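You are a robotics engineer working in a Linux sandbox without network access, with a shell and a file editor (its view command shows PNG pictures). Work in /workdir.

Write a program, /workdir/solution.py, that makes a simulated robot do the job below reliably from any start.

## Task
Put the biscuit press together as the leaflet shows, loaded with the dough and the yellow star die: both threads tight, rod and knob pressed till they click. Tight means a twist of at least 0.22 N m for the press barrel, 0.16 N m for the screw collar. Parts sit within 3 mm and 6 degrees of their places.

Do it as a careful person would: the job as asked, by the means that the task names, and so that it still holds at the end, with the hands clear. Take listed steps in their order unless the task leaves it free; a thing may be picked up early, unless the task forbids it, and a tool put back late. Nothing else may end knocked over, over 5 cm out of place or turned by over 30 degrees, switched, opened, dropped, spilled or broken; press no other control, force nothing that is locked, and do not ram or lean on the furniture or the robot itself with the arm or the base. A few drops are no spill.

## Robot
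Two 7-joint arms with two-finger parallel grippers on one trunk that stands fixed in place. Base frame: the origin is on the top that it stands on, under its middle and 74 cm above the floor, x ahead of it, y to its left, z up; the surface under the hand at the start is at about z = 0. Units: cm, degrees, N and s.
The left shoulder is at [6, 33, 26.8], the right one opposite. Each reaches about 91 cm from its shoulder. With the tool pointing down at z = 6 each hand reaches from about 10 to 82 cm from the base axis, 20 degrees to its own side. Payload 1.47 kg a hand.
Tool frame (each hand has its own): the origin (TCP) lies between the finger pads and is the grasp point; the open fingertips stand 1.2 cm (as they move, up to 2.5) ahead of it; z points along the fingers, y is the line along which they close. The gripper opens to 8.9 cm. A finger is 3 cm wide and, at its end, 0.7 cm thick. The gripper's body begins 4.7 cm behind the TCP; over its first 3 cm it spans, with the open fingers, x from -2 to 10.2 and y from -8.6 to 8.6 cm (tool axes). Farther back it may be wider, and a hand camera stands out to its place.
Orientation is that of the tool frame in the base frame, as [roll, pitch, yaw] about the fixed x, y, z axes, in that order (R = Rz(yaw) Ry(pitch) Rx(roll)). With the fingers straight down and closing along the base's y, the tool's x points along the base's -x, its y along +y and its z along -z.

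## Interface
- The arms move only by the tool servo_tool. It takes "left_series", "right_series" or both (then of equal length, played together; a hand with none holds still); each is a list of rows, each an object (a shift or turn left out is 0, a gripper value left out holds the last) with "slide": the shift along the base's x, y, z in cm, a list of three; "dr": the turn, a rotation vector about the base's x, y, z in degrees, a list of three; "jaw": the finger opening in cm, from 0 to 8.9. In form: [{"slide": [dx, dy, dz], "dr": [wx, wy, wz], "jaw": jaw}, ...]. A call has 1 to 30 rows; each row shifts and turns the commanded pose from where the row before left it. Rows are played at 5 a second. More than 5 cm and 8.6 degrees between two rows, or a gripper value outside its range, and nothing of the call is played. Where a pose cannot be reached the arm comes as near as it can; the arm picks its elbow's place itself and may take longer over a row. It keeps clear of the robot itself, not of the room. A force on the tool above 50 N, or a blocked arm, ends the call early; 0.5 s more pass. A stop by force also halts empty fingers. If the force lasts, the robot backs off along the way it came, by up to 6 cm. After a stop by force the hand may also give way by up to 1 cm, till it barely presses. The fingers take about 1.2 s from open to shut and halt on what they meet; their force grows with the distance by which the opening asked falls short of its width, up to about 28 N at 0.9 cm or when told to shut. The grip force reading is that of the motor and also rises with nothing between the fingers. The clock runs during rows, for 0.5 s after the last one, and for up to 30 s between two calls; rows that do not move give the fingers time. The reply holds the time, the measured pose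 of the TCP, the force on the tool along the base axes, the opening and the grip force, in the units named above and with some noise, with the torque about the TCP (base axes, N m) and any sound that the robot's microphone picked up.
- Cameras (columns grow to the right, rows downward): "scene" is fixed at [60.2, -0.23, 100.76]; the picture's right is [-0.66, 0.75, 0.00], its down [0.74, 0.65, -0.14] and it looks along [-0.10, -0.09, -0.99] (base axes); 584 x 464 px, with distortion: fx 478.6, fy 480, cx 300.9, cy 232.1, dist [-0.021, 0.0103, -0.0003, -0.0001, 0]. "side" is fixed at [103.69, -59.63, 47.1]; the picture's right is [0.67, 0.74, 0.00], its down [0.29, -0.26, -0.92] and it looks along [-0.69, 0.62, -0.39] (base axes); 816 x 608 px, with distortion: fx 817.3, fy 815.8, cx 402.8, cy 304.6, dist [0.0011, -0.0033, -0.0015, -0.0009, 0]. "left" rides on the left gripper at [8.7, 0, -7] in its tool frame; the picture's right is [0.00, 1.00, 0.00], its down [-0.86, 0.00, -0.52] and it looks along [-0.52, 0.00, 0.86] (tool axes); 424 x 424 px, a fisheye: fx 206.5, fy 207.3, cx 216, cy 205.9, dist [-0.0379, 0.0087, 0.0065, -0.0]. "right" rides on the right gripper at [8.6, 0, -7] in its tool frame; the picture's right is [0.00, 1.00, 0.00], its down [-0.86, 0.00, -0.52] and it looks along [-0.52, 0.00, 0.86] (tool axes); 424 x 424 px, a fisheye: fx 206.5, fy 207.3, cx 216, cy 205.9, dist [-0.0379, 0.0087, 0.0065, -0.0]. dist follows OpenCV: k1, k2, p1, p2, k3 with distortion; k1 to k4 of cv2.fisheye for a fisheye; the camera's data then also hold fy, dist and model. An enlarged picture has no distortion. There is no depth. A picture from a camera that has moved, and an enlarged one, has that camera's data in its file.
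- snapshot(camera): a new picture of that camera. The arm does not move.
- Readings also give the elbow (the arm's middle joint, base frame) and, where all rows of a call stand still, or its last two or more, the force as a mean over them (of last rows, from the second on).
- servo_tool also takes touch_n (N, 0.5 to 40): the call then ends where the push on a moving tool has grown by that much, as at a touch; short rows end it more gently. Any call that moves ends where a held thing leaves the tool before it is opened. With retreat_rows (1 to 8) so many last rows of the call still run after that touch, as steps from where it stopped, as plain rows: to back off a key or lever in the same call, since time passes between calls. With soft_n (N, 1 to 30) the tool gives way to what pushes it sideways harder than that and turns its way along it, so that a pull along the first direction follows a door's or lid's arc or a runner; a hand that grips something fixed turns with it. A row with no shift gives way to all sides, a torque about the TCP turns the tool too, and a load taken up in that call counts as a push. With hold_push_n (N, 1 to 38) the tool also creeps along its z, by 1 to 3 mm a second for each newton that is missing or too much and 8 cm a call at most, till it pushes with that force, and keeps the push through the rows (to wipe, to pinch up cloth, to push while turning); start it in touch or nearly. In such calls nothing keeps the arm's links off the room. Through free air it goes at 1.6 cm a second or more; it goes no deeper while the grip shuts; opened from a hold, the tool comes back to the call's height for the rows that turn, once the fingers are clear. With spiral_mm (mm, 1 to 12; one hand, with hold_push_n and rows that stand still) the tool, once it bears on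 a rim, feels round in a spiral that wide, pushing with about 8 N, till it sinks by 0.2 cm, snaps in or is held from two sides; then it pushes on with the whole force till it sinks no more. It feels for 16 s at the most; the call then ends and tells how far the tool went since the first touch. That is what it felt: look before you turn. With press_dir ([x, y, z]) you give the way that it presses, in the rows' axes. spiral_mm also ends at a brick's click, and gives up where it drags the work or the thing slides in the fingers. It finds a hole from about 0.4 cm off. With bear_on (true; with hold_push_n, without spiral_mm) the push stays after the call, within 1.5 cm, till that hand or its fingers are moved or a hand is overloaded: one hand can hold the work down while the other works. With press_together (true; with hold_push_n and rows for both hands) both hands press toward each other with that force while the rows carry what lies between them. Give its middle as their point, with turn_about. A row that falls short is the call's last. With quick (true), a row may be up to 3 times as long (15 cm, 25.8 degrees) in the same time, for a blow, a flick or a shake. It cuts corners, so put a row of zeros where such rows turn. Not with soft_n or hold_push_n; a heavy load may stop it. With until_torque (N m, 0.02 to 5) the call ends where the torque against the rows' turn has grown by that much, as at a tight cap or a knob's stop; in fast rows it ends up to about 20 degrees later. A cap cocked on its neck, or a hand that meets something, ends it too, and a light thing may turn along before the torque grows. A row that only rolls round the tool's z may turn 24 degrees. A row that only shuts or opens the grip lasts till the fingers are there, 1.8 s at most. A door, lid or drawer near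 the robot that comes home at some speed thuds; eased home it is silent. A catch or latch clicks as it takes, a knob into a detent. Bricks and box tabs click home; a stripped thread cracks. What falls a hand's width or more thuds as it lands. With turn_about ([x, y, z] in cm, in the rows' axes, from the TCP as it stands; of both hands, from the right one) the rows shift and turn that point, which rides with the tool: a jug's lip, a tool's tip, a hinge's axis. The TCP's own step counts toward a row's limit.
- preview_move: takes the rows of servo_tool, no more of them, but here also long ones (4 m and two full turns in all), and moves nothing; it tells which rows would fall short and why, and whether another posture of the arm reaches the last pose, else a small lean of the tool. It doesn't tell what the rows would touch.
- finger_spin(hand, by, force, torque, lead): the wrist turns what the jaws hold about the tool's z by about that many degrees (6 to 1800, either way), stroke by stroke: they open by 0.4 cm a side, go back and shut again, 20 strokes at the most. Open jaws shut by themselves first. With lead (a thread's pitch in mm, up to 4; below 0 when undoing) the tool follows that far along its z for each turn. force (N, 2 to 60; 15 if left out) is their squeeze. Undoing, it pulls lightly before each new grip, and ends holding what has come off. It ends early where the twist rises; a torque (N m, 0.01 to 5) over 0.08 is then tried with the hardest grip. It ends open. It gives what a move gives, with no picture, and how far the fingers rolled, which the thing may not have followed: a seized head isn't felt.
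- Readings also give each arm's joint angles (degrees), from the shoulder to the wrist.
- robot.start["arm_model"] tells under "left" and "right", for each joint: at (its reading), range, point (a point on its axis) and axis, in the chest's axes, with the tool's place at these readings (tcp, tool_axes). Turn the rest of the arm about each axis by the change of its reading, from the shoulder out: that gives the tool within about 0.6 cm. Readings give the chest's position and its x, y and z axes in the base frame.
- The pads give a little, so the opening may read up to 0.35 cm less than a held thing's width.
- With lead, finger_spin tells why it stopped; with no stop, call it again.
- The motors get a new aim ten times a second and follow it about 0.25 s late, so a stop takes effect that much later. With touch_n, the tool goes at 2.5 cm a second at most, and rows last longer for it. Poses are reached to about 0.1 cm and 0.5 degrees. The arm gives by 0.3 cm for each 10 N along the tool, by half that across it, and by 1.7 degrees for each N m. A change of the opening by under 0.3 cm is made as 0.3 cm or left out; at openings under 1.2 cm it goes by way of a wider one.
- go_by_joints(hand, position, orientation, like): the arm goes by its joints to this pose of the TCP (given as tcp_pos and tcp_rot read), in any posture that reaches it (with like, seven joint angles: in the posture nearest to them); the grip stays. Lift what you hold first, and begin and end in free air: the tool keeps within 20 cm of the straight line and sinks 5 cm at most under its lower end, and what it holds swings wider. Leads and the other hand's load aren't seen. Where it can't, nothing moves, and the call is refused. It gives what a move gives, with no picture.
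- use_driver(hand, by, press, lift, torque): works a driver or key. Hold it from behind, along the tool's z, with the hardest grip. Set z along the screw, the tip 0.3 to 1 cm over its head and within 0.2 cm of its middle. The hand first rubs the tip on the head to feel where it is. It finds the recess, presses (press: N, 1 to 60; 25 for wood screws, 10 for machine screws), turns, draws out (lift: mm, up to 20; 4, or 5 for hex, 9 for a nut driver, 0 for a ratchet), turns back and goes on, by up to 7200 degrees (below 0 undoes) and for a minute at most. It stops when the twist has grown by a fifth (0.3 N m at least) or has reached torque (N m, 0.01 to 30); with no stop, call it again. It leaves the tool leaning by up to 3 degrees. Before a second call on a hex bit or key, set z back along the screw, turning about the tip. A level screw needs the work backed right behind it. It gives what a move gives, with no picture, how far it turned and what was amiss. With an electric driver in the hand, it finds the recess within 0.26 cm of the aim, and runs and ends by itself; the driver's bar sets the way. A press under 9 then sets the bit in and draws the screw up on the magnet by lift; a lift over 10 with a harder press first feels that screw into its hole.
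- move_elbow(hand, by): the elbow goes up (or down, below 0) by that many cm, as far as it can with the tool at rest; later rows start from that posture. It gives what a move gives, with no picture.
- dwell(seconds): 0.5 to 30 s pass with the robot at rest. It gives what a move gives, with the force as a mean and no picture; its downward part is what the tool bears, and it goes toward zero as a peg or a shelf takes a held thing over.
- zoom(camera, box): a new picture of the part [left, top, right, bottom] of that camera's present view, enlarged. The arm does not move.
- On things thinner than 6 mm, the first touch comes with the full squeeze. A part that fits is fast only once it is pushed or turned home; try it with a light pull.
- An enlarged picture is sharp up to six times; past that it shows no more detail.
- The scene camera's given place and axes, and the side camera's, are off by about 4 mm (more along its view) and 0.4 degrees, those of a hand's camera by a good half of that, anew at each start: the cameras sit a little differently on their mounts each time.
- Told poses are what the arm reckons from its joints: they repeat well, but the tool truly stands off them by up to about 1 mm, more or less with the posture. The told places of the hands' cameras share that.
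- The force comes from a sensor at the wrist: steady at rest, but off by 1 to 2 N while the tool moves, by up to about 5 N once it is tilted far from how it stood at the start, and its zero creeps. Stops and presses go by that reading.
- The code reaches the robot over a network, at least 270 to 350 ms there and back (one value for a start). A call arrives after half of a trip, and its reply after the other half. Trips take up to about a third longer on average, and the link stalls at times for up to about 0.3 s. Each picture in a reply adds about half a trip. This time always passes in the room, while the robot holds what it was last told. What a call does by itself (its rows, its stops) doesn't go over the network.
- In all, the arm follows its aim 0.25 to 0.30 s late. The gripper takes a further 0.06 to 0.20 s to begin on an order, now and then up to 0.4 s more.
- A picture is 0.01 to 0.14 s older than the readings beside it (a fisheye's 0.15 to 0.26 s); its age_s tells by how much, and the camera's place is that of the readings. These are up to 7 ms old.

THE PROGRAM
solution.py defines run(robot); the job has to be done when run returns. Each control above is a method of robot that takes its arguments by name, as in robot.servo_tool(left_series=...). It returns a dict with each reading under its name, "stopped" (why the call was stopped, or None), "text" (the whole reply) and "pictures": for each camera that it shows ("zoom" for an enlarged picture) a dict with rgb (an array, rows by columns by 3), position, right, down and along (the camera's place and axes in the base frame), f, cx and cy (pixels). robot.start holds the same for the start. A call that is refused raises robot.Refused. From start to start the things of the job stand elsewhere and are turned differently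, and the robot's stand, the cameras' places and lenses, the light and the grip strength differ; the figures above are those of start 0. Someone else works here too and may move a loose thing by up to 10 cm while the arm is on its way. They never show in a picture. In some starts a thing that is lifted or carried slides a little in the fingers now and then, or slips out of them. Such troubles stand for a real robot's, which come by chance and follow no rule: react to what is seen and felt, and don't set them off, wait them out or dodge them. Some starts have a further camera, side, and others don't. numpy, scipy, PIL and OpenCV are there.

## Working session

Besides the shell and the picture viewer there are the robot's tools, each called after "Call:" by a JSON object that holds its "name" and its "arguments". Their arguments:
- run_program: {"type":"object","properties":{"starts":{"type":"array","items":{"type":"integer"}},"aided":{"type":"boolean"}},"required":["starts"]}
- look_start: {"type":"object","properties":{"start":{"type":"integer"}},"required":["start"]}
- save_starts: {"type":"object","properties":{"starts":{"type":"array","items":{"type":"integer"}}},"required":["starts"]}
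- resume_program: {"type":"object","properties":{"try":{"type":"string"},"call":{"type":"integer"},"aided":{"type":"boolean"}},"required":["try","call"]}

Start 0 reads:
time: 0.0
left_tcp_pos: [40.33, 22.69, 29.14]
left_tcp_rot: [179.9, -0.2, 180.0]
left_ft_force: [0.0, 0.0, 0.0]
left_moment: [0.0, 0.0, 0.0]
left_opening: 8.88
left_grip_force: 0.1
left_joint angles: [37.0, -24.5, -16.9, 129.1, -7.2, 74.8, -156.5]
left_elbow: [0.9, 38.82, 55.62]
right_tcp_pos: [42.62, -18.18, 28.18]
right_tcp_rot: [-180.0, 0.0, 179.9]
right_ft_force: [0.0, 0.0, 0.0]
right_moment: [0.0, 0.0, 0.0]
right_opening: 8.88
right_grip_force: 0.1
right_joint angles: [81.7, -27.0, -49.8, 123.7, -21.1, 75.5, -139.3]
right_elbow: [8.52, -43.8, 54.4]
chest position: [-0.0, 0.01, 26.79]
chest axes: [[1.0, -0.0004, 0.0], [0.0004, 1.0, 0.0], [0.0, 0.0, 1.0]]
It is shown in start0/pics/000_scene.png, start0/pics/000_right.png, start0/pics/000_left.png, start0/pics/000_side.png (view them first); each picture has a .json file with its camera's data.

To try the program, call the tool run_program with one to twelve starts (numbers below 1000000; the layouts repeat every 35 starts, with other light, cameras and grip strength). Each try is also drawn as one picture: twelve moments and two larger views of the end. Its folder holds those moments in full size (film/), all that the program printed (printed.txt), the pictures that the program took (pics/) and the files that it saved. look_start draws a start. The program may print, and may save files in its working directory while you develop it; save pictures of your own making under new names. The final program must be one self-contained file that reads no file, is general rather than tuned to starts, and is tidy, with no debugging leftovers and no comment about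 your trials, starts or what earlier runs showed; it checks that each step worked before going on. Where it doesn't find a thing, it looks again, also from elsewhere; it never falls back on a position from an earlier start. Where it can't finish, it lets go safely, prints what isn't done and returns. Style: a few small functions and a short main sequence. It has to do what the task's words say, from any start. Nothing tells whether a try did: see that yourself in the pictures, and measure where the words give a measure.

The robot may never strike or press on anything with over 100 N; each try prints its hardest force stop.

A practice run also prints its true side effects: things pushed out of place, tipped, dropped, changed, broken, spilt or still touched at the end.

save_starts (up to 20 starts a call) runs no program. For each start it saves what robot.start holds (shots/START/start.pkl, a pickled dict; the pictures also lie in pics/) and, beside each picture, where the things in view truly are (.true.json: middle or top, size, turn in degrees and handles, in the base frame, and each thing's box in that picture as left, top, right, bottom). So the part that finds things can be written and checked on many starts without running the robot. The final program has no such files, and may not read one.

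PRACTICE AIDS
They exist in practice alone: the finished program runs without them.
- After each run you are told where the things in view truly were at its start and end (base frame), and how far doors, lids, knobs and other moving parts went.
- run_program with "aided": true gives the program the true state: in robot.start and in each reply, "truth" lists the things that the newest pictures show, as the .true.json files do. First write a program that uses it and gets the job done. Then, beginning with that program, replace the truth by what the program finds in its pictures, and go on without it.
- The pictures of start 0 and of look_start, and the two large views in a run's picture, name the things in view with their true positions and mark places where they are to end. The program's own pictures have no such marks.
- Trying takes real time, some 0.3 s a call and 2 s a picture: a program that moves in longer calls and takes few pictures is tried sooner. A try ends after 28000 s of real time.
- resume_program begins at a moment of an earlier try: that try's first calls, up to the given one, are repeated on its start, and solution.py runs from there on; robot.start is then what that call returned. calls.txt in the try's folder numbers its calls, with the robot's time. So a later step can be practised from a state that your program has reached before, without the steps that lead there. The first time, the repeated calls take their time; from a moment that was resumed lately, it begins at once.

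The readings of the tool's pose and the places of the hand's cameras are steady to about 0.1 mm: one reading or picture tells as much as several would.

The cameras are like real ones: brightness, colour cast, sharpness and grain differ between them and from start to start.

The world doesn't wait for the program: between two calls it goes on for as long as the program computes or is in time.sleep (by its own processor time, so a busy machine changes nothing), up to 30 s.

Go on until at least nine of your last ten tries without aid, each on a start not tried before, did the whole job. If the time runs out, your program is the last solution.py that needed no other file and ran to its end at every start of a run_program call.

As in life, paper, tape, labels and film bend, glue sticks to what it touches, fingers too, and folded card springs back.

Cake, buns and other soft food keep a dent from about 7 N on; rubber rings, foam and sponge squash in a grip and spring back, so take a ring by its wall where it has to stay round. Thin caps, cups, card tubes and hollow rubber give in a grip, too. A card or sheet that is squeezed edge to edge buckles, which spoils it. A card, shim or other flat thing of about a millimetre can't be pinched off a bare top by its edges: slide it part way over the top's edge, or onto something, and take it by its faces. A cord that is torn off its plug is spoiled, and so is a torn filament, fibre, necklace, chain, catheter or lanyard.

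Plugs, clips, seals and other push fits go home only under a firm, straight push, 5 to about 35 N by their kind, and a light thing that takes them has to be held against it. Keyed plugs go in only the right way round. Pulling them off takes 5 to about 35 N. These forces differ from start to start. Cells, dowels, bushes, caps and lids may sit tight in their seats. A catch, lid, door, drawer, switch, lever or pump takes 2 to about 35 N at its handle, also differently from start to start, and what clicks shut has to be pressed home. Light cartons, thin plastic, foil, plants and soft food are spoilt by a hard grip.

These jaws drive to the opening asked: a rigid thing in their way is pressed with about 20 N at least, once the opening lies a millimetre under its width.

```bash
cd /workdir; ls -laR . | head -50; cat start0/pics/*.json; nproc; python3 -V; python3 -c "import cv2,numpy,scipy;print(cv2.__version__,numpy.__version__,scipy.__version__)"; pip list 2>/dev/null
```

```text
.:
total 16
drwxr-xr-x  4 agent agent 4096 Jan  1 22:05 .
drwxr-xr-x 22 root  root  4096 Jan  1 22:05 ..
drwxr-xr-x  2 agent agent 4096 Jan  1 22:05 pics
drwxr-xr-x  3 agent agent 4096 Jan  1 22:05 start0

./pics:
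total 8
drwxr-xr-x 2 agent agent 4096 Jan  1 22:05 .
drwxr-xr-x 4 agent agent 4096 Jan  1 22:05 ..

./start0:
total 12
drwxr-xr-x 3 agent agent 4096 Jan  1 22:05 .
drwxr-xr-x 4 agent agent 4096 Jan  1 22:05 ..
drwxr-xr-x 2 agent agent 4096 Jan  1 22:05 pics

./start0/pics:
total 1616
drwxr-xr-x 2 agent agent   4096 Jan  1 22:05 .
drwxr-xr-x 3 agent agent   4096 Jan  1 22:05 ..
-rw-r--r-- 1 agent agent    264 Jan  1  1970 000_left.json
-rw-r--r-- 1 agent agent 264071 Jan  1  1970 000_left.png
-rw-r--r-- 1 agent agent    268 Jan  1  1970 000_right.json
-rw-r--r-- 1 agent agent 283096 Jan  1  1970 000_right.png
-rw-r--r-- 1 agent agent    273 Jan  1  1970 000_scene.json
-rw-r--r-- 1 agent agent 408070 Jan  1  1970 000_scene.png
-rw-r--r-- 1 agent agent    274 Jan  1  1970 000_side.json
-rw-r--r-- 1 agent agent 666522 Jan  1  1970 000_side.png
{"position": [31.7, 22.6, 36.27], "right": [0.0011, 1.0, 0.0009], "down": [0.8571, -0.0014, 0.5151], "along": [0.5151, 0.0002, -0.8571], "f": 206.5, "cx": 216.0, "cy": 205.9, "fy": 207.3, "dist": [-0.0379, 0.0087, 0.0065, -0.0], "model": "fisheye", "age_s": 0.224}{"position": [34.1, -18.11, 35.23], "right": [0.0029, 1.0, -0.0004], "down": [0.8552, -0.0022, 0.5184], "along": [0.5184, -0.0018, -0.8552], "f": 206.5, "cx": 216.0, "cy": 205.9, "fy": 207.3, "dist": [-0.0379, 0.0087, 0.0065, -0.0], "model": "fisheye", "age_s": 0.182}{"position": [60.2, -0.23, 100.76], "right": [-0.6606, 0.7507, 0.0], "down": [0.7434, 0.6542, -0.1389], "along": [-0.1042, -0.0917, -0.9903], "f": 478.6, "cx": 300.9, "cy": 232.1, "fy": 480.0, "dist": [-0.021, 0.0103, -0.0003, -0.0001, 0], "model": "radial", "age_s": 0.08}{"position": [103.69, -59.63, 47.1], "right": [0.6688, 0.7435, 0.0], "down": [0.2878, -0.2589, -0.922], "along": [-0.6855, 0.6166, -0.3871], "f":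 817.3, "cx": 402.8, "cy": 304.6, "fy": 815.8, "dist": [0.0011, -0.0033, -0.0015, -0.0009, 0], "model": "radial", "age_s": 0.043}2
Python 3.13.15
4.12.0 2.3.5 1.16.1
```

View /workdir/start0/pics/000_scene.png

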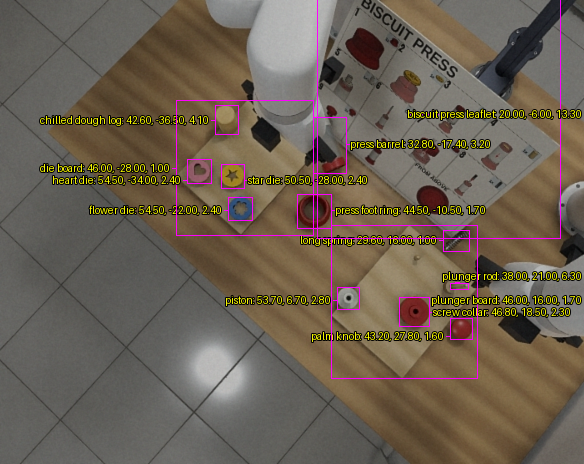

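View /workdir/start0/pics/000_side.png

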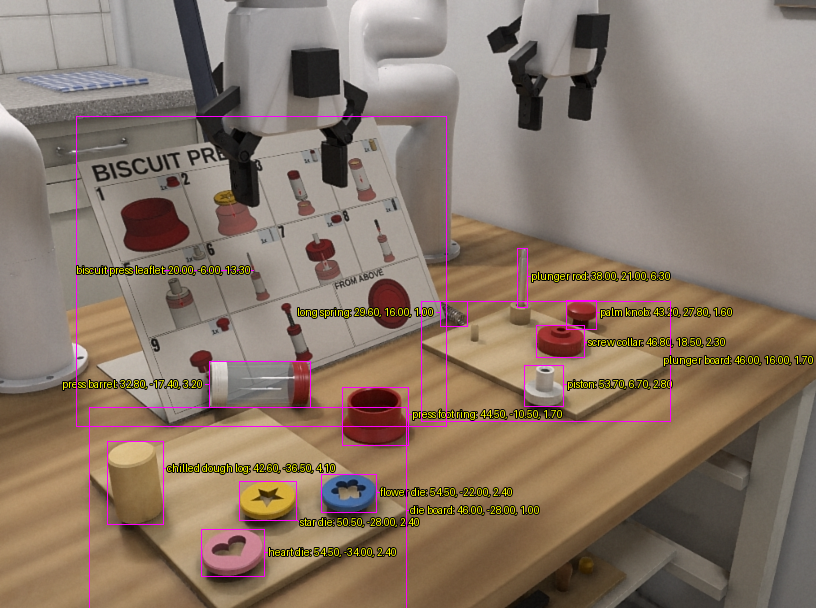

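View /workdir/start0/pics/000_left.png

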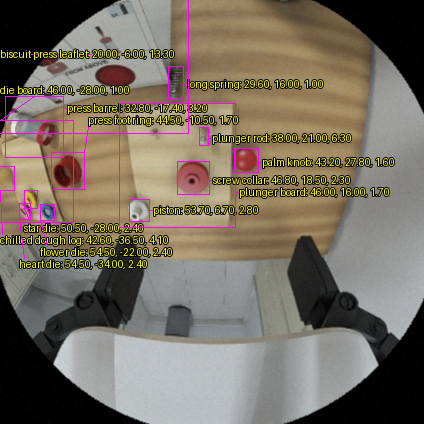

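View /workdir/start0/pics/000_right.png

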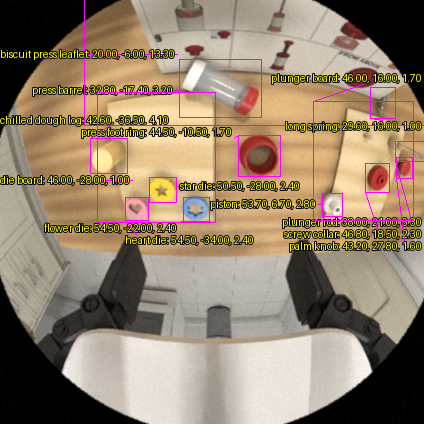

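Call:
{"name": "save_starts", "arguments": {"starts": [0,1,2,3,4,5,6,7,8,9,10,11,12,13,14,15,16,17,18,19]}}

```text
shots/0: start.pkl, pics/000_scene.true.json, pics/000_right.true.json, pics/000_left.true.json, pics/000_side.true.json
shots/1: start.pkl, pics/000_scene.true.json, pics/000_right.true.json, pics/000_left.true.json, pics/000_side.true.json
shots/2: start.pkl, pics/000_scene.true.json, pics/000_right.true.json, pics/000_left.true.json, pics/000_side.true.json
shots/3: start.pkl, pics/000_scene.true.json, pics/000_right.true.json, pics/000_left.true.json, pics/000_side.true.json
shots/4: start.pkl, pics/000_scene.true.json, pics/000_right.true.json, pics/000_left.true.json, pics/000_side.true.json
shots/5: start.pkl, pics/000_scene.true.json, pics/000_right.true.json, pics/000_left.true.json, pics/000_side.true.json
shots/6: start.pkl, pics/000_scene.true.json, pics/000_right.true.json, pics/000_left.true.json, pics/000_side.true.json
shots/7: start.pkl, pics/000_scene.true.json, pics/000_right.true.json, pics/000_left.true.json, pics/000_side.true.json
shots/8: start.pkl, pics/000_scene.true.json, pics/000_right.true.json, pics/000_left.true.json, pics/000_side.true.json
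shots/9: start.pkl, pics/000_scene.true.json, pics/000_right.true.json, pics/000_left.true.json, pics/000_side.true.json
shots/10: start.pkl, pics/000_scene.true.json, pics/000_right.true.json, pics/000_left.true.json, pics/000_side.true.json
shots/11: start.pkl, pics/000_scene.true.json, pics/000_right.true.json, pics/000_left.true.json, pics/000_side.true.json
shots/12: start.pkl, pics/000_scene.true.json, pics/000_right.true.json, pics/000_left.true.json, pics/000_side.true.json
shots/13: start.pkl, pics/000_scene.true.json, pics/000_right.true.json, pics/000_left.true.json, pics/000_side.true.json
shots/14: start.pkl, pics/000_scene.true.json, pics/000_right.true.json, pics/000_left.true.json, pics/000_side.true.json
shots/15: start.pkl, pics/000_scene.true.json, pics/000_right.true.json, pics/000_left.true.json, pics/000_side.true.json
shots/16: start.pkl, pics/000_scene.true.json, pics/000_right.true.json, pics/000_left.true.json, pics/000_side.true.json
shots/17: start.pkl, pics/000_scene.true.json, pics/000_right.true.json, pics/000_left.true.json, pics/000_side.true.json
shots/18: start.pkl, pics/000_scene.true.json, pics/000_right.true.json, pics/000_left.true.json, pics/000_side.true.json
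shots/19: start.pkl, pics/000_scene.true.json, pics/000_right.true.json, pics/000_left.true.json, pics/000_side.true.json
```

```bash
cd /workdir; cat > solution.py <<'EOF'
def run(robot):
    print({k: v for k, v in robot.start.items() if k != "pictures"})
    for k, p in robot.start["pictures"].items():
        print(k, {a: b for a, b in p.items() if a != "rgb"})
    r = robot.servo_tool(right_series=[{"slide": [0, -4, 2]}] * 5)
    print(r["text"])
    print({k: v for k, v in r.items() if k != "pictures"}, list(r["pictures"]))
    r = robot.snapshot(camera="side")
    for box in ([80, 110, 460, 430], [90,160,230,270], [180,150,320,260], [270,130,410,240], [120,240,260,350], [220,215,360,325], [300,190,440,300], [140,310,280,420], [240,280,380,390], [310,250,450,360]):
        r = robot.zoom(camera="side", box=box)
        print(r["text"])
        print({a: b for a, b in r["pictures"]["zoom"].items() if a != "rgb"}, r["pictures"]["zoom"]["rgb"].shape)
EOF
```

```text
(no output)
```

Call:
{"name": "run_program", "arguments": {"starts": [0], "aided": true}}

```text
start 0: the program ran to its end; ended at 9 s after 12 calls; force stops 0; side effects: none; picture: runs/002_start0/film.png
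truly, at the start (base frame, cm): press foot ring middle [44.5, -10.5, 1.7], turned 113.0 degrees; star die middle [50.5, -28.0, 2.4], turned 90.0 degrees; chilled dough log middle [42.6, -36.5, 4.1], turned 41.0 degrees; piston middle [53.7, 6.7, 2.8], turned -23.0 degrees; long spring middle [29.6, 16.0, 1.0], turned -99.0 degrees; press barrel middle [32.8, -17.4, 3.2], turned 138.0 degrees; plunger rod middle [38.0, 21.0, 6.3], turned 90.0 degrees; screw collar middle [46.8, 18.5, 2.3], turned -82.0 degrees; palm knob middle [43.2, 27.8, 1.6], turned 94.0 degrees; flower die middle [54.5, -22.0, 2.4], turned 90.0 degrees; die board middle [46.0, -28.0, 1.0], turned 90.0 degrees; plunger board middle [46.0, 16.0, 1.7], turned 90.0 degrees; biscuit press leaflet middle [20.0, -6.0, 13.3], turned 90.0 degrees; heart die middle [54.5, -34.0, 2.4], turned 90.0 degrees
truly, at the end (base frame, cm): press foot ring middle [44.5, -10.5, 1.7], turned 113.0 degrees; star die middle [50.5, -28.0, 2.4], turned 90.0 degrees; chilled dough log middle [42.6, -36.5, 4.1], turned 41.0 degrees; piston middle [53.7, 6.7, 2.8], turned -23.0 degrees; long spring middle [29.6, 16.0, 1.0], turned -99.0 degrees; press barrel middle [32.8, -17.4, 3.2], turned 138.0 degrees; plunger rod middle [38.0, 21.0, 6.3], turned 90.0 degrees; screw collar middle [46.8, 18.5, 2.3], turned -82.0 degrees; palm knob middle [43.2, 27.8, 1.6], turned 94.0 degrees; plunger board middle [46.0, 16.0, 1.7], turned 90.0 degrees; heart die middle [54.5, -34.0, 2.4], turned 90.0 degrees; die board middle [46.0, -28.0, 1.0], turned 90.0 degrees; biscuit press leaflet middle [20.0, -6.0, 13.3], turned 90.0 degrees; flower die middle [54.5, -22.0, 2.4], turned 90.0 degrees
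 'down': array([ 0.2878, -0.2589, -0.922 ]), 'along': array([-0.6855,  0.6166, -0.3871]), 'f': 4490.2, 'cx': 1740.1, 'cy': 794.7, 'age_s': 0.087} (606, 816, 3)
5.50 times; it has an f, cx and cy of its own
{'position': array([103.69, -59.63,  47.1 ]), 'right': array([0.6688, 0.7435, 0.    ]), 'down': array([ 0.2878, -0.2589, -0.922 ]), 'along': array([-0.6855,  0.6166, -0.3871]), 'f': 4493.6, 'cx': 1247.2, 'cy': 850.4, 'age_s': 0.094} (606, 816, 3)
5.50 times; it has an f, cx and cy of its own
{'position': array([103.69, -59.63,  47.1 ]), 'right': array([0.6688, 0.7435, 0.    ]), 'down': array([ 0.2878, -0.2589, -0.922 ]), 'along': array([-0.6855,  0.6166, -0.3871]), 'f': 4496.8, 'cx': 753.0, 'cy': 961.2, 'age_s': 0.044} (606, 816, 3)
5.49 times; it has an f, cx and cy of its own
{'position': array([103.69, -59.63,  47.1 ]), 'right': array([0.6688, 0.7435, 0.    ]), 'down': array([ 0.2878, -0.2589, -0.922 ]), 'along': array([-0.6855,  0.6166, -0.3871]), 'f': 4490.2, 'cx': 1576.2, 'cy': 355.1, 'age_s': 0.098} (606, 816, 3)
5.49 times; it has an f, cx and cy of its own
{'position': array([103.69, -59.63,  47.1 ]), 'right': array([0.6688, 0.7435, 0.    ]), 'down': array([ 0.2878, -0.2589, -0.922 ]), 'along': array([-0.6855,  0.6166, -0.3871]), 'f': 4490.2, 'cx': 1027.1, 'cy': 492.8, 'age_s': 0.048} (606, 816, 3)
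5.50 times; it has an f, cx and cy of its own
{'position': array([103.69, -59.63,  47.1 ]), 'right': array([0.6688, 0.7435, 0.    ]), 'down': array([ 0.2878, -0.2589, -0.922 ]), 'along': array([-0.6855,  0.6166, -0.3871]), 'f': 4493.6, 'cx': 588.1, 'cy': 630.6, 'age_s': 0.045} (606, 816, 3)
5.49 times; it has an f, cx and cy of its own
{'position': array([103.69, -59.63,  47.1 ]), 'right': array([0.6688, 0.7435, 0.    ]), 'down': array([ 0.2878, -0.2589, -0.922 ]), 'along': array([-0.6855,  0.6166, -0.3871]), 'f': 4487.0, 'cx': 1465.8, 'cy': -30.1, 'age_s': 0.072} (606, 816, 3)
5.49 times; it has an f, cx and cy of its own
{'position': array([103.69, -59.63,  47.1 ]), 'right': array([0.6688, 0.7435, 0.    ]), 'down': array([ 0.2878, -0.2589, -0.922 ]), 'along': array([-0.6855,  0.6166, -0.3871]), 'f': 4487.0, 'cx': 917.2, 'cy': 135.3, 'age_s': 0.079} (606, 816, 3)
5.49 times; it has an f, cx and cy of its own
{'position': array([103.69, -59.63,  47.1 ]), 'right': array([0.6688, 0.7435, 0.    ]), 'down': array([ 0.2878, -0.2589, -0.922 ]), 'along': array([-0.6855,  0.6166, -0.3871]), 'f': 4490.2, 'cx': 533.2, 'cy': 300.5, 'age_s': 0.096} (606, 816, 3)
```

```bash
cd /workdir; ls runs/002_start0 runs/002_start0/*/; head -c 9000 runs/002_start0/printed.txt; echo; cat runs/002_start0/calls.txt; cat shots/0/pics/000_scene.true.json; ls shots/0 shots/0/pics
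```

```text
runs/002_start0:
calls.txt
film
film.png
pics
printed.txt
solution.py

runs/002_start0/film/:
00_0s.png
01_0s.png
02_0s.png
03_6s.png
04_6s.png
05_6s.png
06_6s.png
07_6s.png
08_6s.png
09_9s.png
10_9s.png
11_9s.png

runs/002_start0/pics/:
000_left.json
000_left.png
000_right.json
000_right.png
000_scene.json
000_scene.png
000_side.json
000_side.png
002_side.json
002_side.png
003_zoom.json
003_zoom.png
004_zoom.json
004_zoom.png
005_zoom.json
005_zoom.png
006_zoom.json
006_zoom.png
007_zoom.json
007_zoom.png
009_zoom.json
009_zoom.png
010_zoom.json
010_zoom.png
011_zoom.json
011_zoom.png
012_zoom.json
012_zoom.png
013_zoom.json
013_zoom.png
{'stopped': None, 'text': 'time: 0.0\nleft_tcp_pos: [40.33, 22.69, 29.14]\nleft_tcp_rot: [179.9, -0.2, 180.0]\nleft_ft_force: [0.0, 0.0, 0.0]\nleft_moment: [0.0, 0.0, 0.0]\nleft_opening: 8.88\nleft_grip_force: 0.1\nleft_joint angles: [37.0, -24.5, -16.9, 129.1, -7.2, 74.8, -156.5]\nleft_elbow: [0.9, 38.82, 55.62]\nright_tcp_pos: [42.62, -18.18, 28.18]\nright_tcp_rot: [-180.0, 0.0, 179.9]\nright_ft_force: [0.0, 0.0, 0.0]\nright_moment: [0.0, 0.0, 0.0]\nright_opening: 8.88\nright_grip_force: 0.1\nright_joint angles: [81.7, -27.0, -49.8, 123.7, -21.1, 75.5, -139.3]\nright_elbow: [8.52, -43.8, 54.4]\nchest position: [-0.0, 0.01, 26.79]\nchest axes: [[1.0, -0.0004, 0.0], [0.0004, 1.0, 0.0], [0.0, 0.0, 1.0]]', 'time': 0.0, 'left_tcp_pos': [40.33, 22.69, 29.14], 'left_tcp_rot': [179.9, -0.2, 180.0], 'left_ft_force': [0.0, 0.0, 0.0], 'left_moment': [0.0, 0.0, 0.0], 'left_opening': 8.88, 'left_grip_force': 0.1, 'left_joint angles': [37.0, -24.5, -16.9, 129.1, -7.2, 74.8, -156.5], 'left_elbow': [0.9, 38.82, 55.62], 'right_tcp_pos': [42.62, -18.18, 28.18], 'right_tcp_rot': [-180.0, 0.0, 179.9], 'right_ft_force': [0.0, 0.0, 0.0], 'right_moment':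 [0.0, 0.0, 0.0], 'right_opening': 8.88, 'right_grip_force': 0.1, 'right_joint angles': [81.7, -27.0, -49.8, 123.7, -21.1, 75.5, -139.3], 'right_elbow': [8.52, -43.8, 54.4], 'chest position': [-0.0, 0.01, 26.79], 'chest axes': [[1.0, -0.0004, 0.0], [0.0004, 1.0, 0.0], [0.0, 0.0, 1.0]], 'truth': [{'name': 'press foot ring', 'centre': [44.5, -10.5, 1.7], 'size': [7.2, 7.2, 3.4], 'yaw': 113.0, 'tilt': 0, 'foot_top_z': [0.0, 3.4]}, {'name': 'star die', 'centre': [50.5, -28.0, 2.4], 'size': [5.0, 5.0, 0.7], 'yaw': 90.0, 'tilt': 0, 'foot_top_z': [2.0, 2.7]}, {'name': 'chilled dough log', 'centre': [42.6, -36.5, 4.1], 'size': [4.1, 4.1, 6.2], 'yaw': 41.0, 'tilt': 0, 'foot_top_z': [1.0, 7.2]}, {'name': 'piston', 'centre': [53.7, 6.7, 2.8], 'size': [4.3, 4.3, 3.6], 'yaw': -23.0, 'tilt': 0, 'foot_top_z': [1.0, 4.6]}, {'name': 'long spring', 'centre': [29.6, 16.0, 1.0], 'size': [2.0, 1.9, 5.6], 'yaw': -99.0, 'tilt': 90, 'foot_top_z': [-0.3, 2.3]}, {'name': 'press barrel', 'centre': [32.8, -17.4, 3.2], 'size': [5.0, 5.0, 10.5], 'yaw': 138.0, 'tilt': 98, 'foot_top_z': [-0.9, 7.2]}, {'name': 'plunger rod', 'centre': [38.0, 21.0, 6.3], 'size': [1.0, 1.0, 10.5], 'yaw': 90.0, 'tilt': 0, 'foot_top_z': [1.0, 11.5]}, {'name': 'screw collar', 'centre': [46.8, 18.5, 2.3], 'size': [5.8, 5.7, 2.5], 'yaw': -82.0, 'tilt': 0, 'foot_top_z': [1.0, 3.5]}, {'name': 'palm knob', 'centre': [43.2, 27.8, 1.6], 'size': [4.0, 4.0, 3.2], 'yaw': 94.0, 'tilt': 0, 'foot_top_z': [0.0, 3.2]}, {'name': 'flower die', 'centre': [54.5, -22.0, 2.4], 'size': [5.0, 5.0, 0.7], 'yaw': 90.0, 'tilt': 0, 'foot_top_z': [2.0, 2.7]}, {'name': 'die board', 'centre': [46.0, -28.0, 1.0], 'size': [19.0, 25.0, 2.0], 'yaw': 90.0, 'tilt': 0, 'foot_top_z': [0.0, 2.0]}, {'name': 'plunger board', 'centre': [46.0, 16.0, 1.7], 'size': [19.0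, 25.0, 3.4], 'yaw': 90.0, 'tilt': 0, 'foot_top_z': [0.0, 3.4]}, {'name': 'biscuit press leaflet', 'centre': [20.0, -6.0, 13.3], 'size': [42.0, 19.3, 26.5], 'yaw': 90.0, 'tilt': 0, 'foot_top_z': [0.0, 26.5]}, {'name': 'heart die', 'centre': [54.5, -34.0, 2.4], 'size': [5.0, 5.0, 0.7], 'yaw': 90.0, 'tilt': 0, 'foot_top_z': [2.0, 2.7]}], 'arm_model': {'left': {'at': [37.0, -24.49, -16.91, 129.1, -7.17, 74.76, -156.53], 'range': [[-175.0, 175.0], [-116.0, 118.0], [-175.0, 175.0], [-3.0, 181.0], [-175.0, 175.0], [-95.0, 178.0], [-175.0, 175.0]], 'point': [[6.0, 33.0, 0.0], [6.0, 33.0, 0.0], [-3.7, 40.31, 26.67], [0.87, 38.78, 28.75], [33.42, 25.71, 27.04], [33.42, 25.71, 27.04], [40.36, 22.7, 17.31]], 'axis': [[0.0, 0.0, -1.0], [0.6019, 0.7986, 0.0], [0.331, -0.2495, -0.9101], [0.3644, 0.9234, -0.1206], [-0.8842, 0.3837, 0.2663], [0.398, 0.9174, -0.0002], [0.0033, -0.0012, 1.0]], 'slides': [False, False, False, False, False, False, False], 'tcp': [40.31, 22.71, 2.34], 'tool_axes': [[-1.0, -0.0003, 0.0033], [-0.0003, 1.0, 0.0012], [-0.0033, 0.0012, -1.0]]}, 'right': {'at': [81.72, -27.03, -49.84, 123.66, -21.07, 75.51, -139.25], 'range': [[-175.0, 175.0], [-116.0, 118.0], [-175.0, 175.0], [-3.0, 181.0], [-175.0, 175.0], [-95.0, 178.0], [-175.0, 175.0]], 'point': [[6.0, -33.0, 0.0], [6.0, -33.0, 0.0], [4.08, -46.18, 26.1], [8.49, -43.77, 27.64], [36.83, -23.1, 26.09], [36.83, -23.1, 26.09], [42.6, -18.15, 16.4]], 'axis': [[0.0, 0.0, 1.0], [-0.9896, 0.1441, 0.0], [-0.0655, -0.4498, 0.8907], [-0.5401, 0.7666, 0.3474], [0.7347, 0.6308, -0.2497], [-0.6516, 0.7586, -0.0008], [0.0008, -0.0003, -1.0]], 'slides': [False, False, False, False, False, False, False], 'tcp': [42.62, -18.15, 1.42], 'tool_axes': [[-1.0, 0.0015, -0.0008], [0.0015, 1.0, -0.0003], [0.0008, -0.0003, -1.0]]}}}
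scene {'position': array([ 60.2 ,  -0.23, 100.76]), 'right': array([-0.6606,  0.7507,  0.    ]), 'down': array([ 0.7434,  0.6542, -0.1389]), 'along': array([-0.1042, -0.0917, -0.9903]), 'f': 478.6, 'cx': 300.9, 'cy': 232.1, 'fy': 480.0, 'dist': array([-0.021 ,  0.0103, -0.0003, -0.0001,  0.    ]), 'model': 'radial', 'age_s': 0.08}
right {'position': array([ 34.1 , -18.11,  35.23]), 'right': array([ 2.9e-03,  1.0e+00, -4.0e-04]), 'down': array([ 0.8552, -0.0022,  0.5184]), 'along': array([ 0.5184, -0.0018, -0.8552]), 'f': 206.5, 'cx': 216.0, 'cy': 205.9, 'fy': 207.3, 'dist': array([-0.0379,  0.0087,  0.0065, -0.    ]), 'model': 'fisheye', 'age_s': 0.182}
left {'position': array([31.7 , 22.6 , 36.27]), 'right': array([1.1e-03, 1.0e+00, 9.0e-04]), 'down': array([ 0.8571, -0.0014,  0.5151]), 'along': array([ 5.151e-01,  2.000e-04, -8.571e-01]), 'f': 206.5, 'cx': 216.0, 'cy': 205.9, 'fy': 207.3, 'dist': array([-0.0379,  0.0087,  0.0065, -0.    ]), 'model': 'fisheye', 'age_s': 0.224}
side {'position': array([103.69, -59.63,  47.1 ]), 'right': array([0.6688, 0.7435, 0.    ]), 'down': array([ 0.2878, -0.2589, -0.922 ]), 'along': array([-0.6855,  0.6166, -0.3871]), 'f': 817.3, 'cx': 402.8, 'cy': 304.6, 'fy': 815.8, 'dist': array([ 0.0011, -0.0033, -0.0015, -0.0009,  0.    ]), 'model': 'radial', 'age_s': 0.043}
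time: 2.5
left_tcp_pos: [40.33, 22.7, 29.14]
left_tcp_rot: [179.9, -0.2, 180.0]
left_ft_force: [0.0, 0.2, 0.1]
left_moment: [-0.03, 0.01, 0.0]
left_opening: 8.88
left_grip_force: 0.1
left_joint angles: [37.0, -24.5, -16.9, 129.1, -7.2, 74.7, -156.5]
left_elbow: [0.9, 38.82, 55.62]
right_tcp_pos: [42.62, -38.07, 38.19]
right_tcp_rot: [-180.0, 0.0, 179.9]
right_ft_force: [-0.1, 0.1, 0.3]
right_moment: [-0.01, -0.02, 0.0]
right_opening: 8.88
right_grip_force: 0.0
right_joint angles: [68.9, -41.0, -49.4, 109.6, -30.3, 98.6, -157.4]
right_elbow: [3.68, -50.01, 51.21]
right joints allow a turn about the tool's z of: [360.0, -60.0]
chest position: [-0.0, 0.01, 26.79]
chest axes: [[1.0, 0.0, 0.0], [0.0, 1.0, 0.0], [0.0, 0.0, 1.0]]
{'stopped': None, 'text': "time: 2.5\nleft_tcp_pos: [40.33, 22.7, 29.14]\nleft_tcp_rot: [179.9, -0.2, 180.0]\nleft_ft_force: [0.0, 0.2, 0.1]\nleft_moment: [-0.03, 0.01, 0.0]\nleft_opening: 8.88\nleft_grip_force: 0.1\nleft_joint angles: [37.0, -24.5, -16.9, 129.1, -7.2, 74.7, -156.5]\nleft_elbow: [0.9, 38.82, 55.62]\nright_tcp_pos: [42.62, -38.07, 38.19]\nright_tcp_rot: [-180.0, 0.0, 179.9]\nright_ft_force: [-0.1, 0.1, 0.3]\nright_moment: [-0.01, -0.02, 0.0]\nright_opening: 8.88\nright_grip_force: 0.0\nright_joint angles: [68.9, -41.0, -49.4, 109.6, -30.3, 98.6, -157.4]\nright_elbow: [3.68, -50.01, 51.21]\nright joints allow a turn about the tool's z of: [360.0, -60.0]\nchest position: [-0.0, 0.01, 26.79]\nchest axes: [[1.0, 0.0, 0.0], [0.0, 1.0, 0.0], [0.0, 0.0, 1.0]]", 'time': 2.5, 'left_tcp_pos': [40.33, 22.7, 29.14], 'left_tcp_rot': [179.9, -0.2, 180.0], 'left_ft_force': [0.0, 0.2, 0.1], 'left_moment': [-0.03, 0.01, 0.0], 'left_opening': 8.88, 'left_grip_force': 0.1, 'left_joint angles': [37.0, -24.5, -16.9, 129.1, -7.2, 74.7, -156.5], 'left_elbow':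 [0.9, 38.82, 55.62], 'right_tcp_pos': [42.62, -38.07, 38.19], 'right_tcp_rot': [-180.0, 0.0, 179.9], 'right_ft_force': [-0.1, 0.1, 0.3], 'right_moment': [-0.01, -0.02, 0.0], 'right_opening': 8.88, 'right_grip_force': 0.0, 'right_joint angles': [68.9, -41.0, -49.4, 109.6, -30.3, 98.6, -157.4], 'right_elbow': [3.68, -50.01, 51.21], "right joints allow a turn about the tool's z of": [360.0, -60.0], 'chest position': [-0.0, 0.01, 26.79], 'chest axes': [[1.0, 0.0, 0.0], [0.0, 1.0, 0.0], [0.0, 0.0, 1.0]], 'truth': [{'name': 'press foot ring', 'centre': [44.5, -10.5, 1.7], 'size': [7.2, 7.2, 3.4], 'yaw': 113.0, 'tilt': 0, 'foot_top_z': [0.0, 3.4]}, {'name': 'star die', 'centre': [50.5, -28.0, 2.4], 'size': [5.0, 5.0, 0.7], 'yaw': 90.0, 'tilt': 0, 'foot_top_z': [2.0, 2.7]}, {'name': 'chilled dough log', 'centre': [42.6, -36.5, 4.1], 'size': [4.1, 4.1, 6.2], 'yaw': 41.0, 'tilt': 0, 'foot_top_z': [1.0, 7.2]}, {'name': 'piston', 'centre': [53.7, 6.7, 2.8], 'size': [4.3, 4.3, 3.6], 'yaw': -23.0, 'tilt': 0, 'foot_top_z': [1.0, 4.6]}, {'name': 'long spring', 'centre': [29.6, 16.0, 1.0], 'size': [2.0, 1.9, 5.6], 'yaw': -
1 2.5 s servo_tool
2 2.8 s snapshot
3 3.4 s zoom
4 3.9 s zoom
5 4.5 s zoom
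6 5.0 s zoom
7 5.5 s zoom
8 6.1 s zoom
9 6.6 s zoom
10 7.2 s zoom
11 7.7 s zoom
12 8.2 s zoom
{"time_s": 0.0, "things": [{"name": "press foot ring", "centre": [44.5, -10.5, 1.7], "size": [7.2, 7.2, 3.4], "yaw": 113.0, "tilt": 0, "foot_top_z": [0.0, 3.4], "box": [297, 194, 331, 228]}, {"name": "star die", "centre": [50.5, -28.0, 2.4], "size": [5.0, 5.0, 0.7], "yaw": 90.0, "tilt": 0, "foot_top_z": [2.0, 2.7], "box": [221, 164, 244, 188]}, {"name": "chilled dough log", "centre": [42.6, -36.5, 4.1], "size": [4.1, 4.1, 6.2], "yaw": 41.0, "tilt": 0, "foot_top_z": [1.0, 7.2], "box": [215, 105, 238, 134]}, {"name": "piston", "centre": [53.7, 6.7, 2.8], "size": [4.3, 4.3, 3.6], "yaw": -23.0, "tilt": 0, "foot_top_z": [1.0, 4.6], "box": [337, 287, 359, 309]}, {"name": "long spring", "centre": [29.6, 16.0, 1.0], "size": [2.0, 1.9, 5.6], "yaw": -99.0, "tilt": 90, "foot_top_z": [-0.3, 2.3], "box": [443, 230, 469, 251]}, {"name": "press barrel", "centre": [32.8, -17.4, 3.2], "size": [5.0, 5.0, 10.5], "yaw": 138.0, "tilt": 98, "foot_top_z": [-0.9, 7.2], "box": [313, 117, 346, 173]}, {"name": "plunger rod", "centre": [38.0, 21.0, 6.3], "size": [1.0, 1.0, 10.5], "yaw": 90.0, "tilt": 0, "foot_top_z": [1.0, 11.5], "box": [450, 283, 468, 289]}, {"name": "screw collar", "centre": [46.8, 18.5, 2.3], "size": [5.8, 5.7, 2.5], "yaw": -82.0, "tilt": 0, "foot_top_z": [1.0, 3.5], "box": [399, 297, 429, 326]}, {"name": "palm knob", "centre": [43.2, 27.8, 1.6], "size": [4.0, 4.0, 3.2], "yaw": 94.0, "tilt": 0, "foot_top_z": [0.0, 3.2], "box": [450, 318, 472, 339]}, {"name": "flower die", "centre": [54.5, -22.0, 2.4], "size": [5.0, 5.0, 0.7], "yaw": 90.0, "tilt": 0, "foot_top_z": [2.0, 2.7], "box": [228, 197, 252, 220]}, {"name": "die board", "centre": [46.0, -28.0, 1.0], "size": [19.0, 25.0, 2.0], "yaw":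 90.0, "tilt": 0, "foot_top_z": [0.0, 2.0], "box": [176, 100, 313, 235]}, {"name": "plunger board", "centre": [46.0, 16.0, 1.7], "size": [19.0, 25.0, 3.4], "yaw": 90.0, "tilt": 0, "foot_top_z": [0.0, 3.4], "box": [331, 225, 477, 378]}, {"name": "biscuit press leaflet", "centre": [20.0, -6.0, 13.3], "size": [42.0, 19.3, 26.5], "yaw": 90.0, "tilt": 0, "foot_top_z": [0.0, 26.5], "box": [317, -8, 560, 238]}, {"name": "heart die", "centre": [54.5, -34.0, 2.4], "size": [5.0, 5.0, 0.7], "yaw": 90.0, "tilt": 0, "foot_top_z": [2.0, 2.7], "box": [187, 159, 211, 183]}]}shots/0:
pics
start.pkl

shots/0/pics:
000_left.json
000_left.png
000_left.true.json
000_right.json
000_right.png
000_right.true.json
000_scene.json
000_scene.png
000_scene.true.json
000_side.json
000_side.png
000_side.true.json
```

View /workdir/runs/002_start0/pics/003_zoom.png

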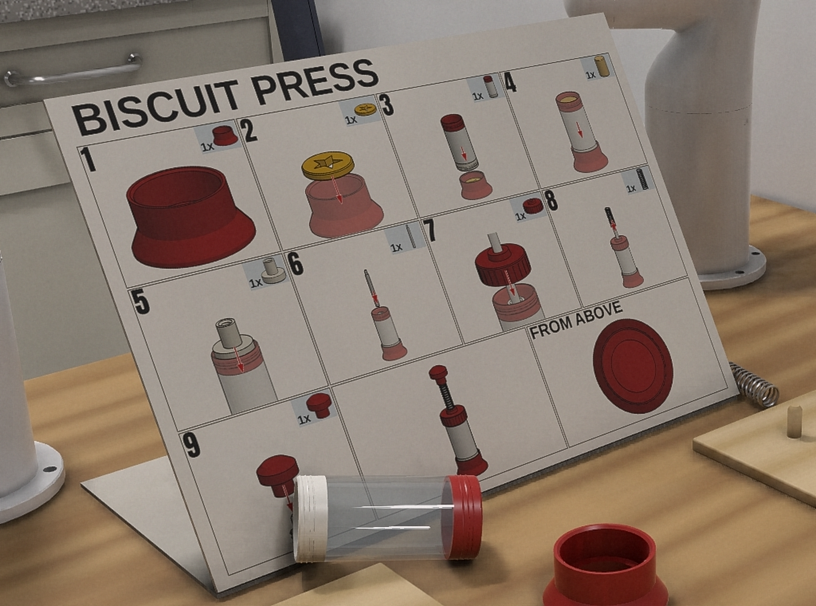

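```bash
cd /workdir; cat > mont.py <<'EOF'
import sys, cv2, numpy as np
def mont(files, out, cols=3, w=None, labels=None):
    ims=[cv2.imread(f) if isinstance(f,str) else f for f in files]
    if w is None: w=max(i.shape[1] for i in ims)
    ims=[cv2.resize(i,(w,int(i.shape[0]*w/i.shape[1])),interpolation=cv2.INTER_AREA if i.shape[1]>w else cv2.INTER_CUBIC) for i in ims]
    h=max(i.shape[0] for i in ims)
    rows=(len(ims)+cols-1)//cols
    M=np.zeros((rows*h,cols*w,3),np.uint8)
    for k,i in enumerate(ims):
        i=i.copy()
        t=labels[k] if labels else (files[k].split('/')[-1][:-4] if isinstance(files[k],str) else str(k))
        cv2.putText(i,t,(3,14),0,0.5,(0,0,0),3);cv2.putText(i,t,(3,14),0,0.5,(0,255,255),1)
        M[k//cols*h:k//cols*h+i.shape[0],k%cols*w:k%cols*w+w]=i
    cv2.imwrite(out,M)
if __name__=="__main__":
    mont(sys.argv[4:],sys.argv[1],int(sys.argv[2]),int(sys.argv[3]))
EOF
mkdir -p v; python3 mont.py v/a.png 3 600 runs/002_start0/pics/00[4-9]_zoom.png runs/002_start0/pics/01*_zoom.png
```

```text
(no output)
```

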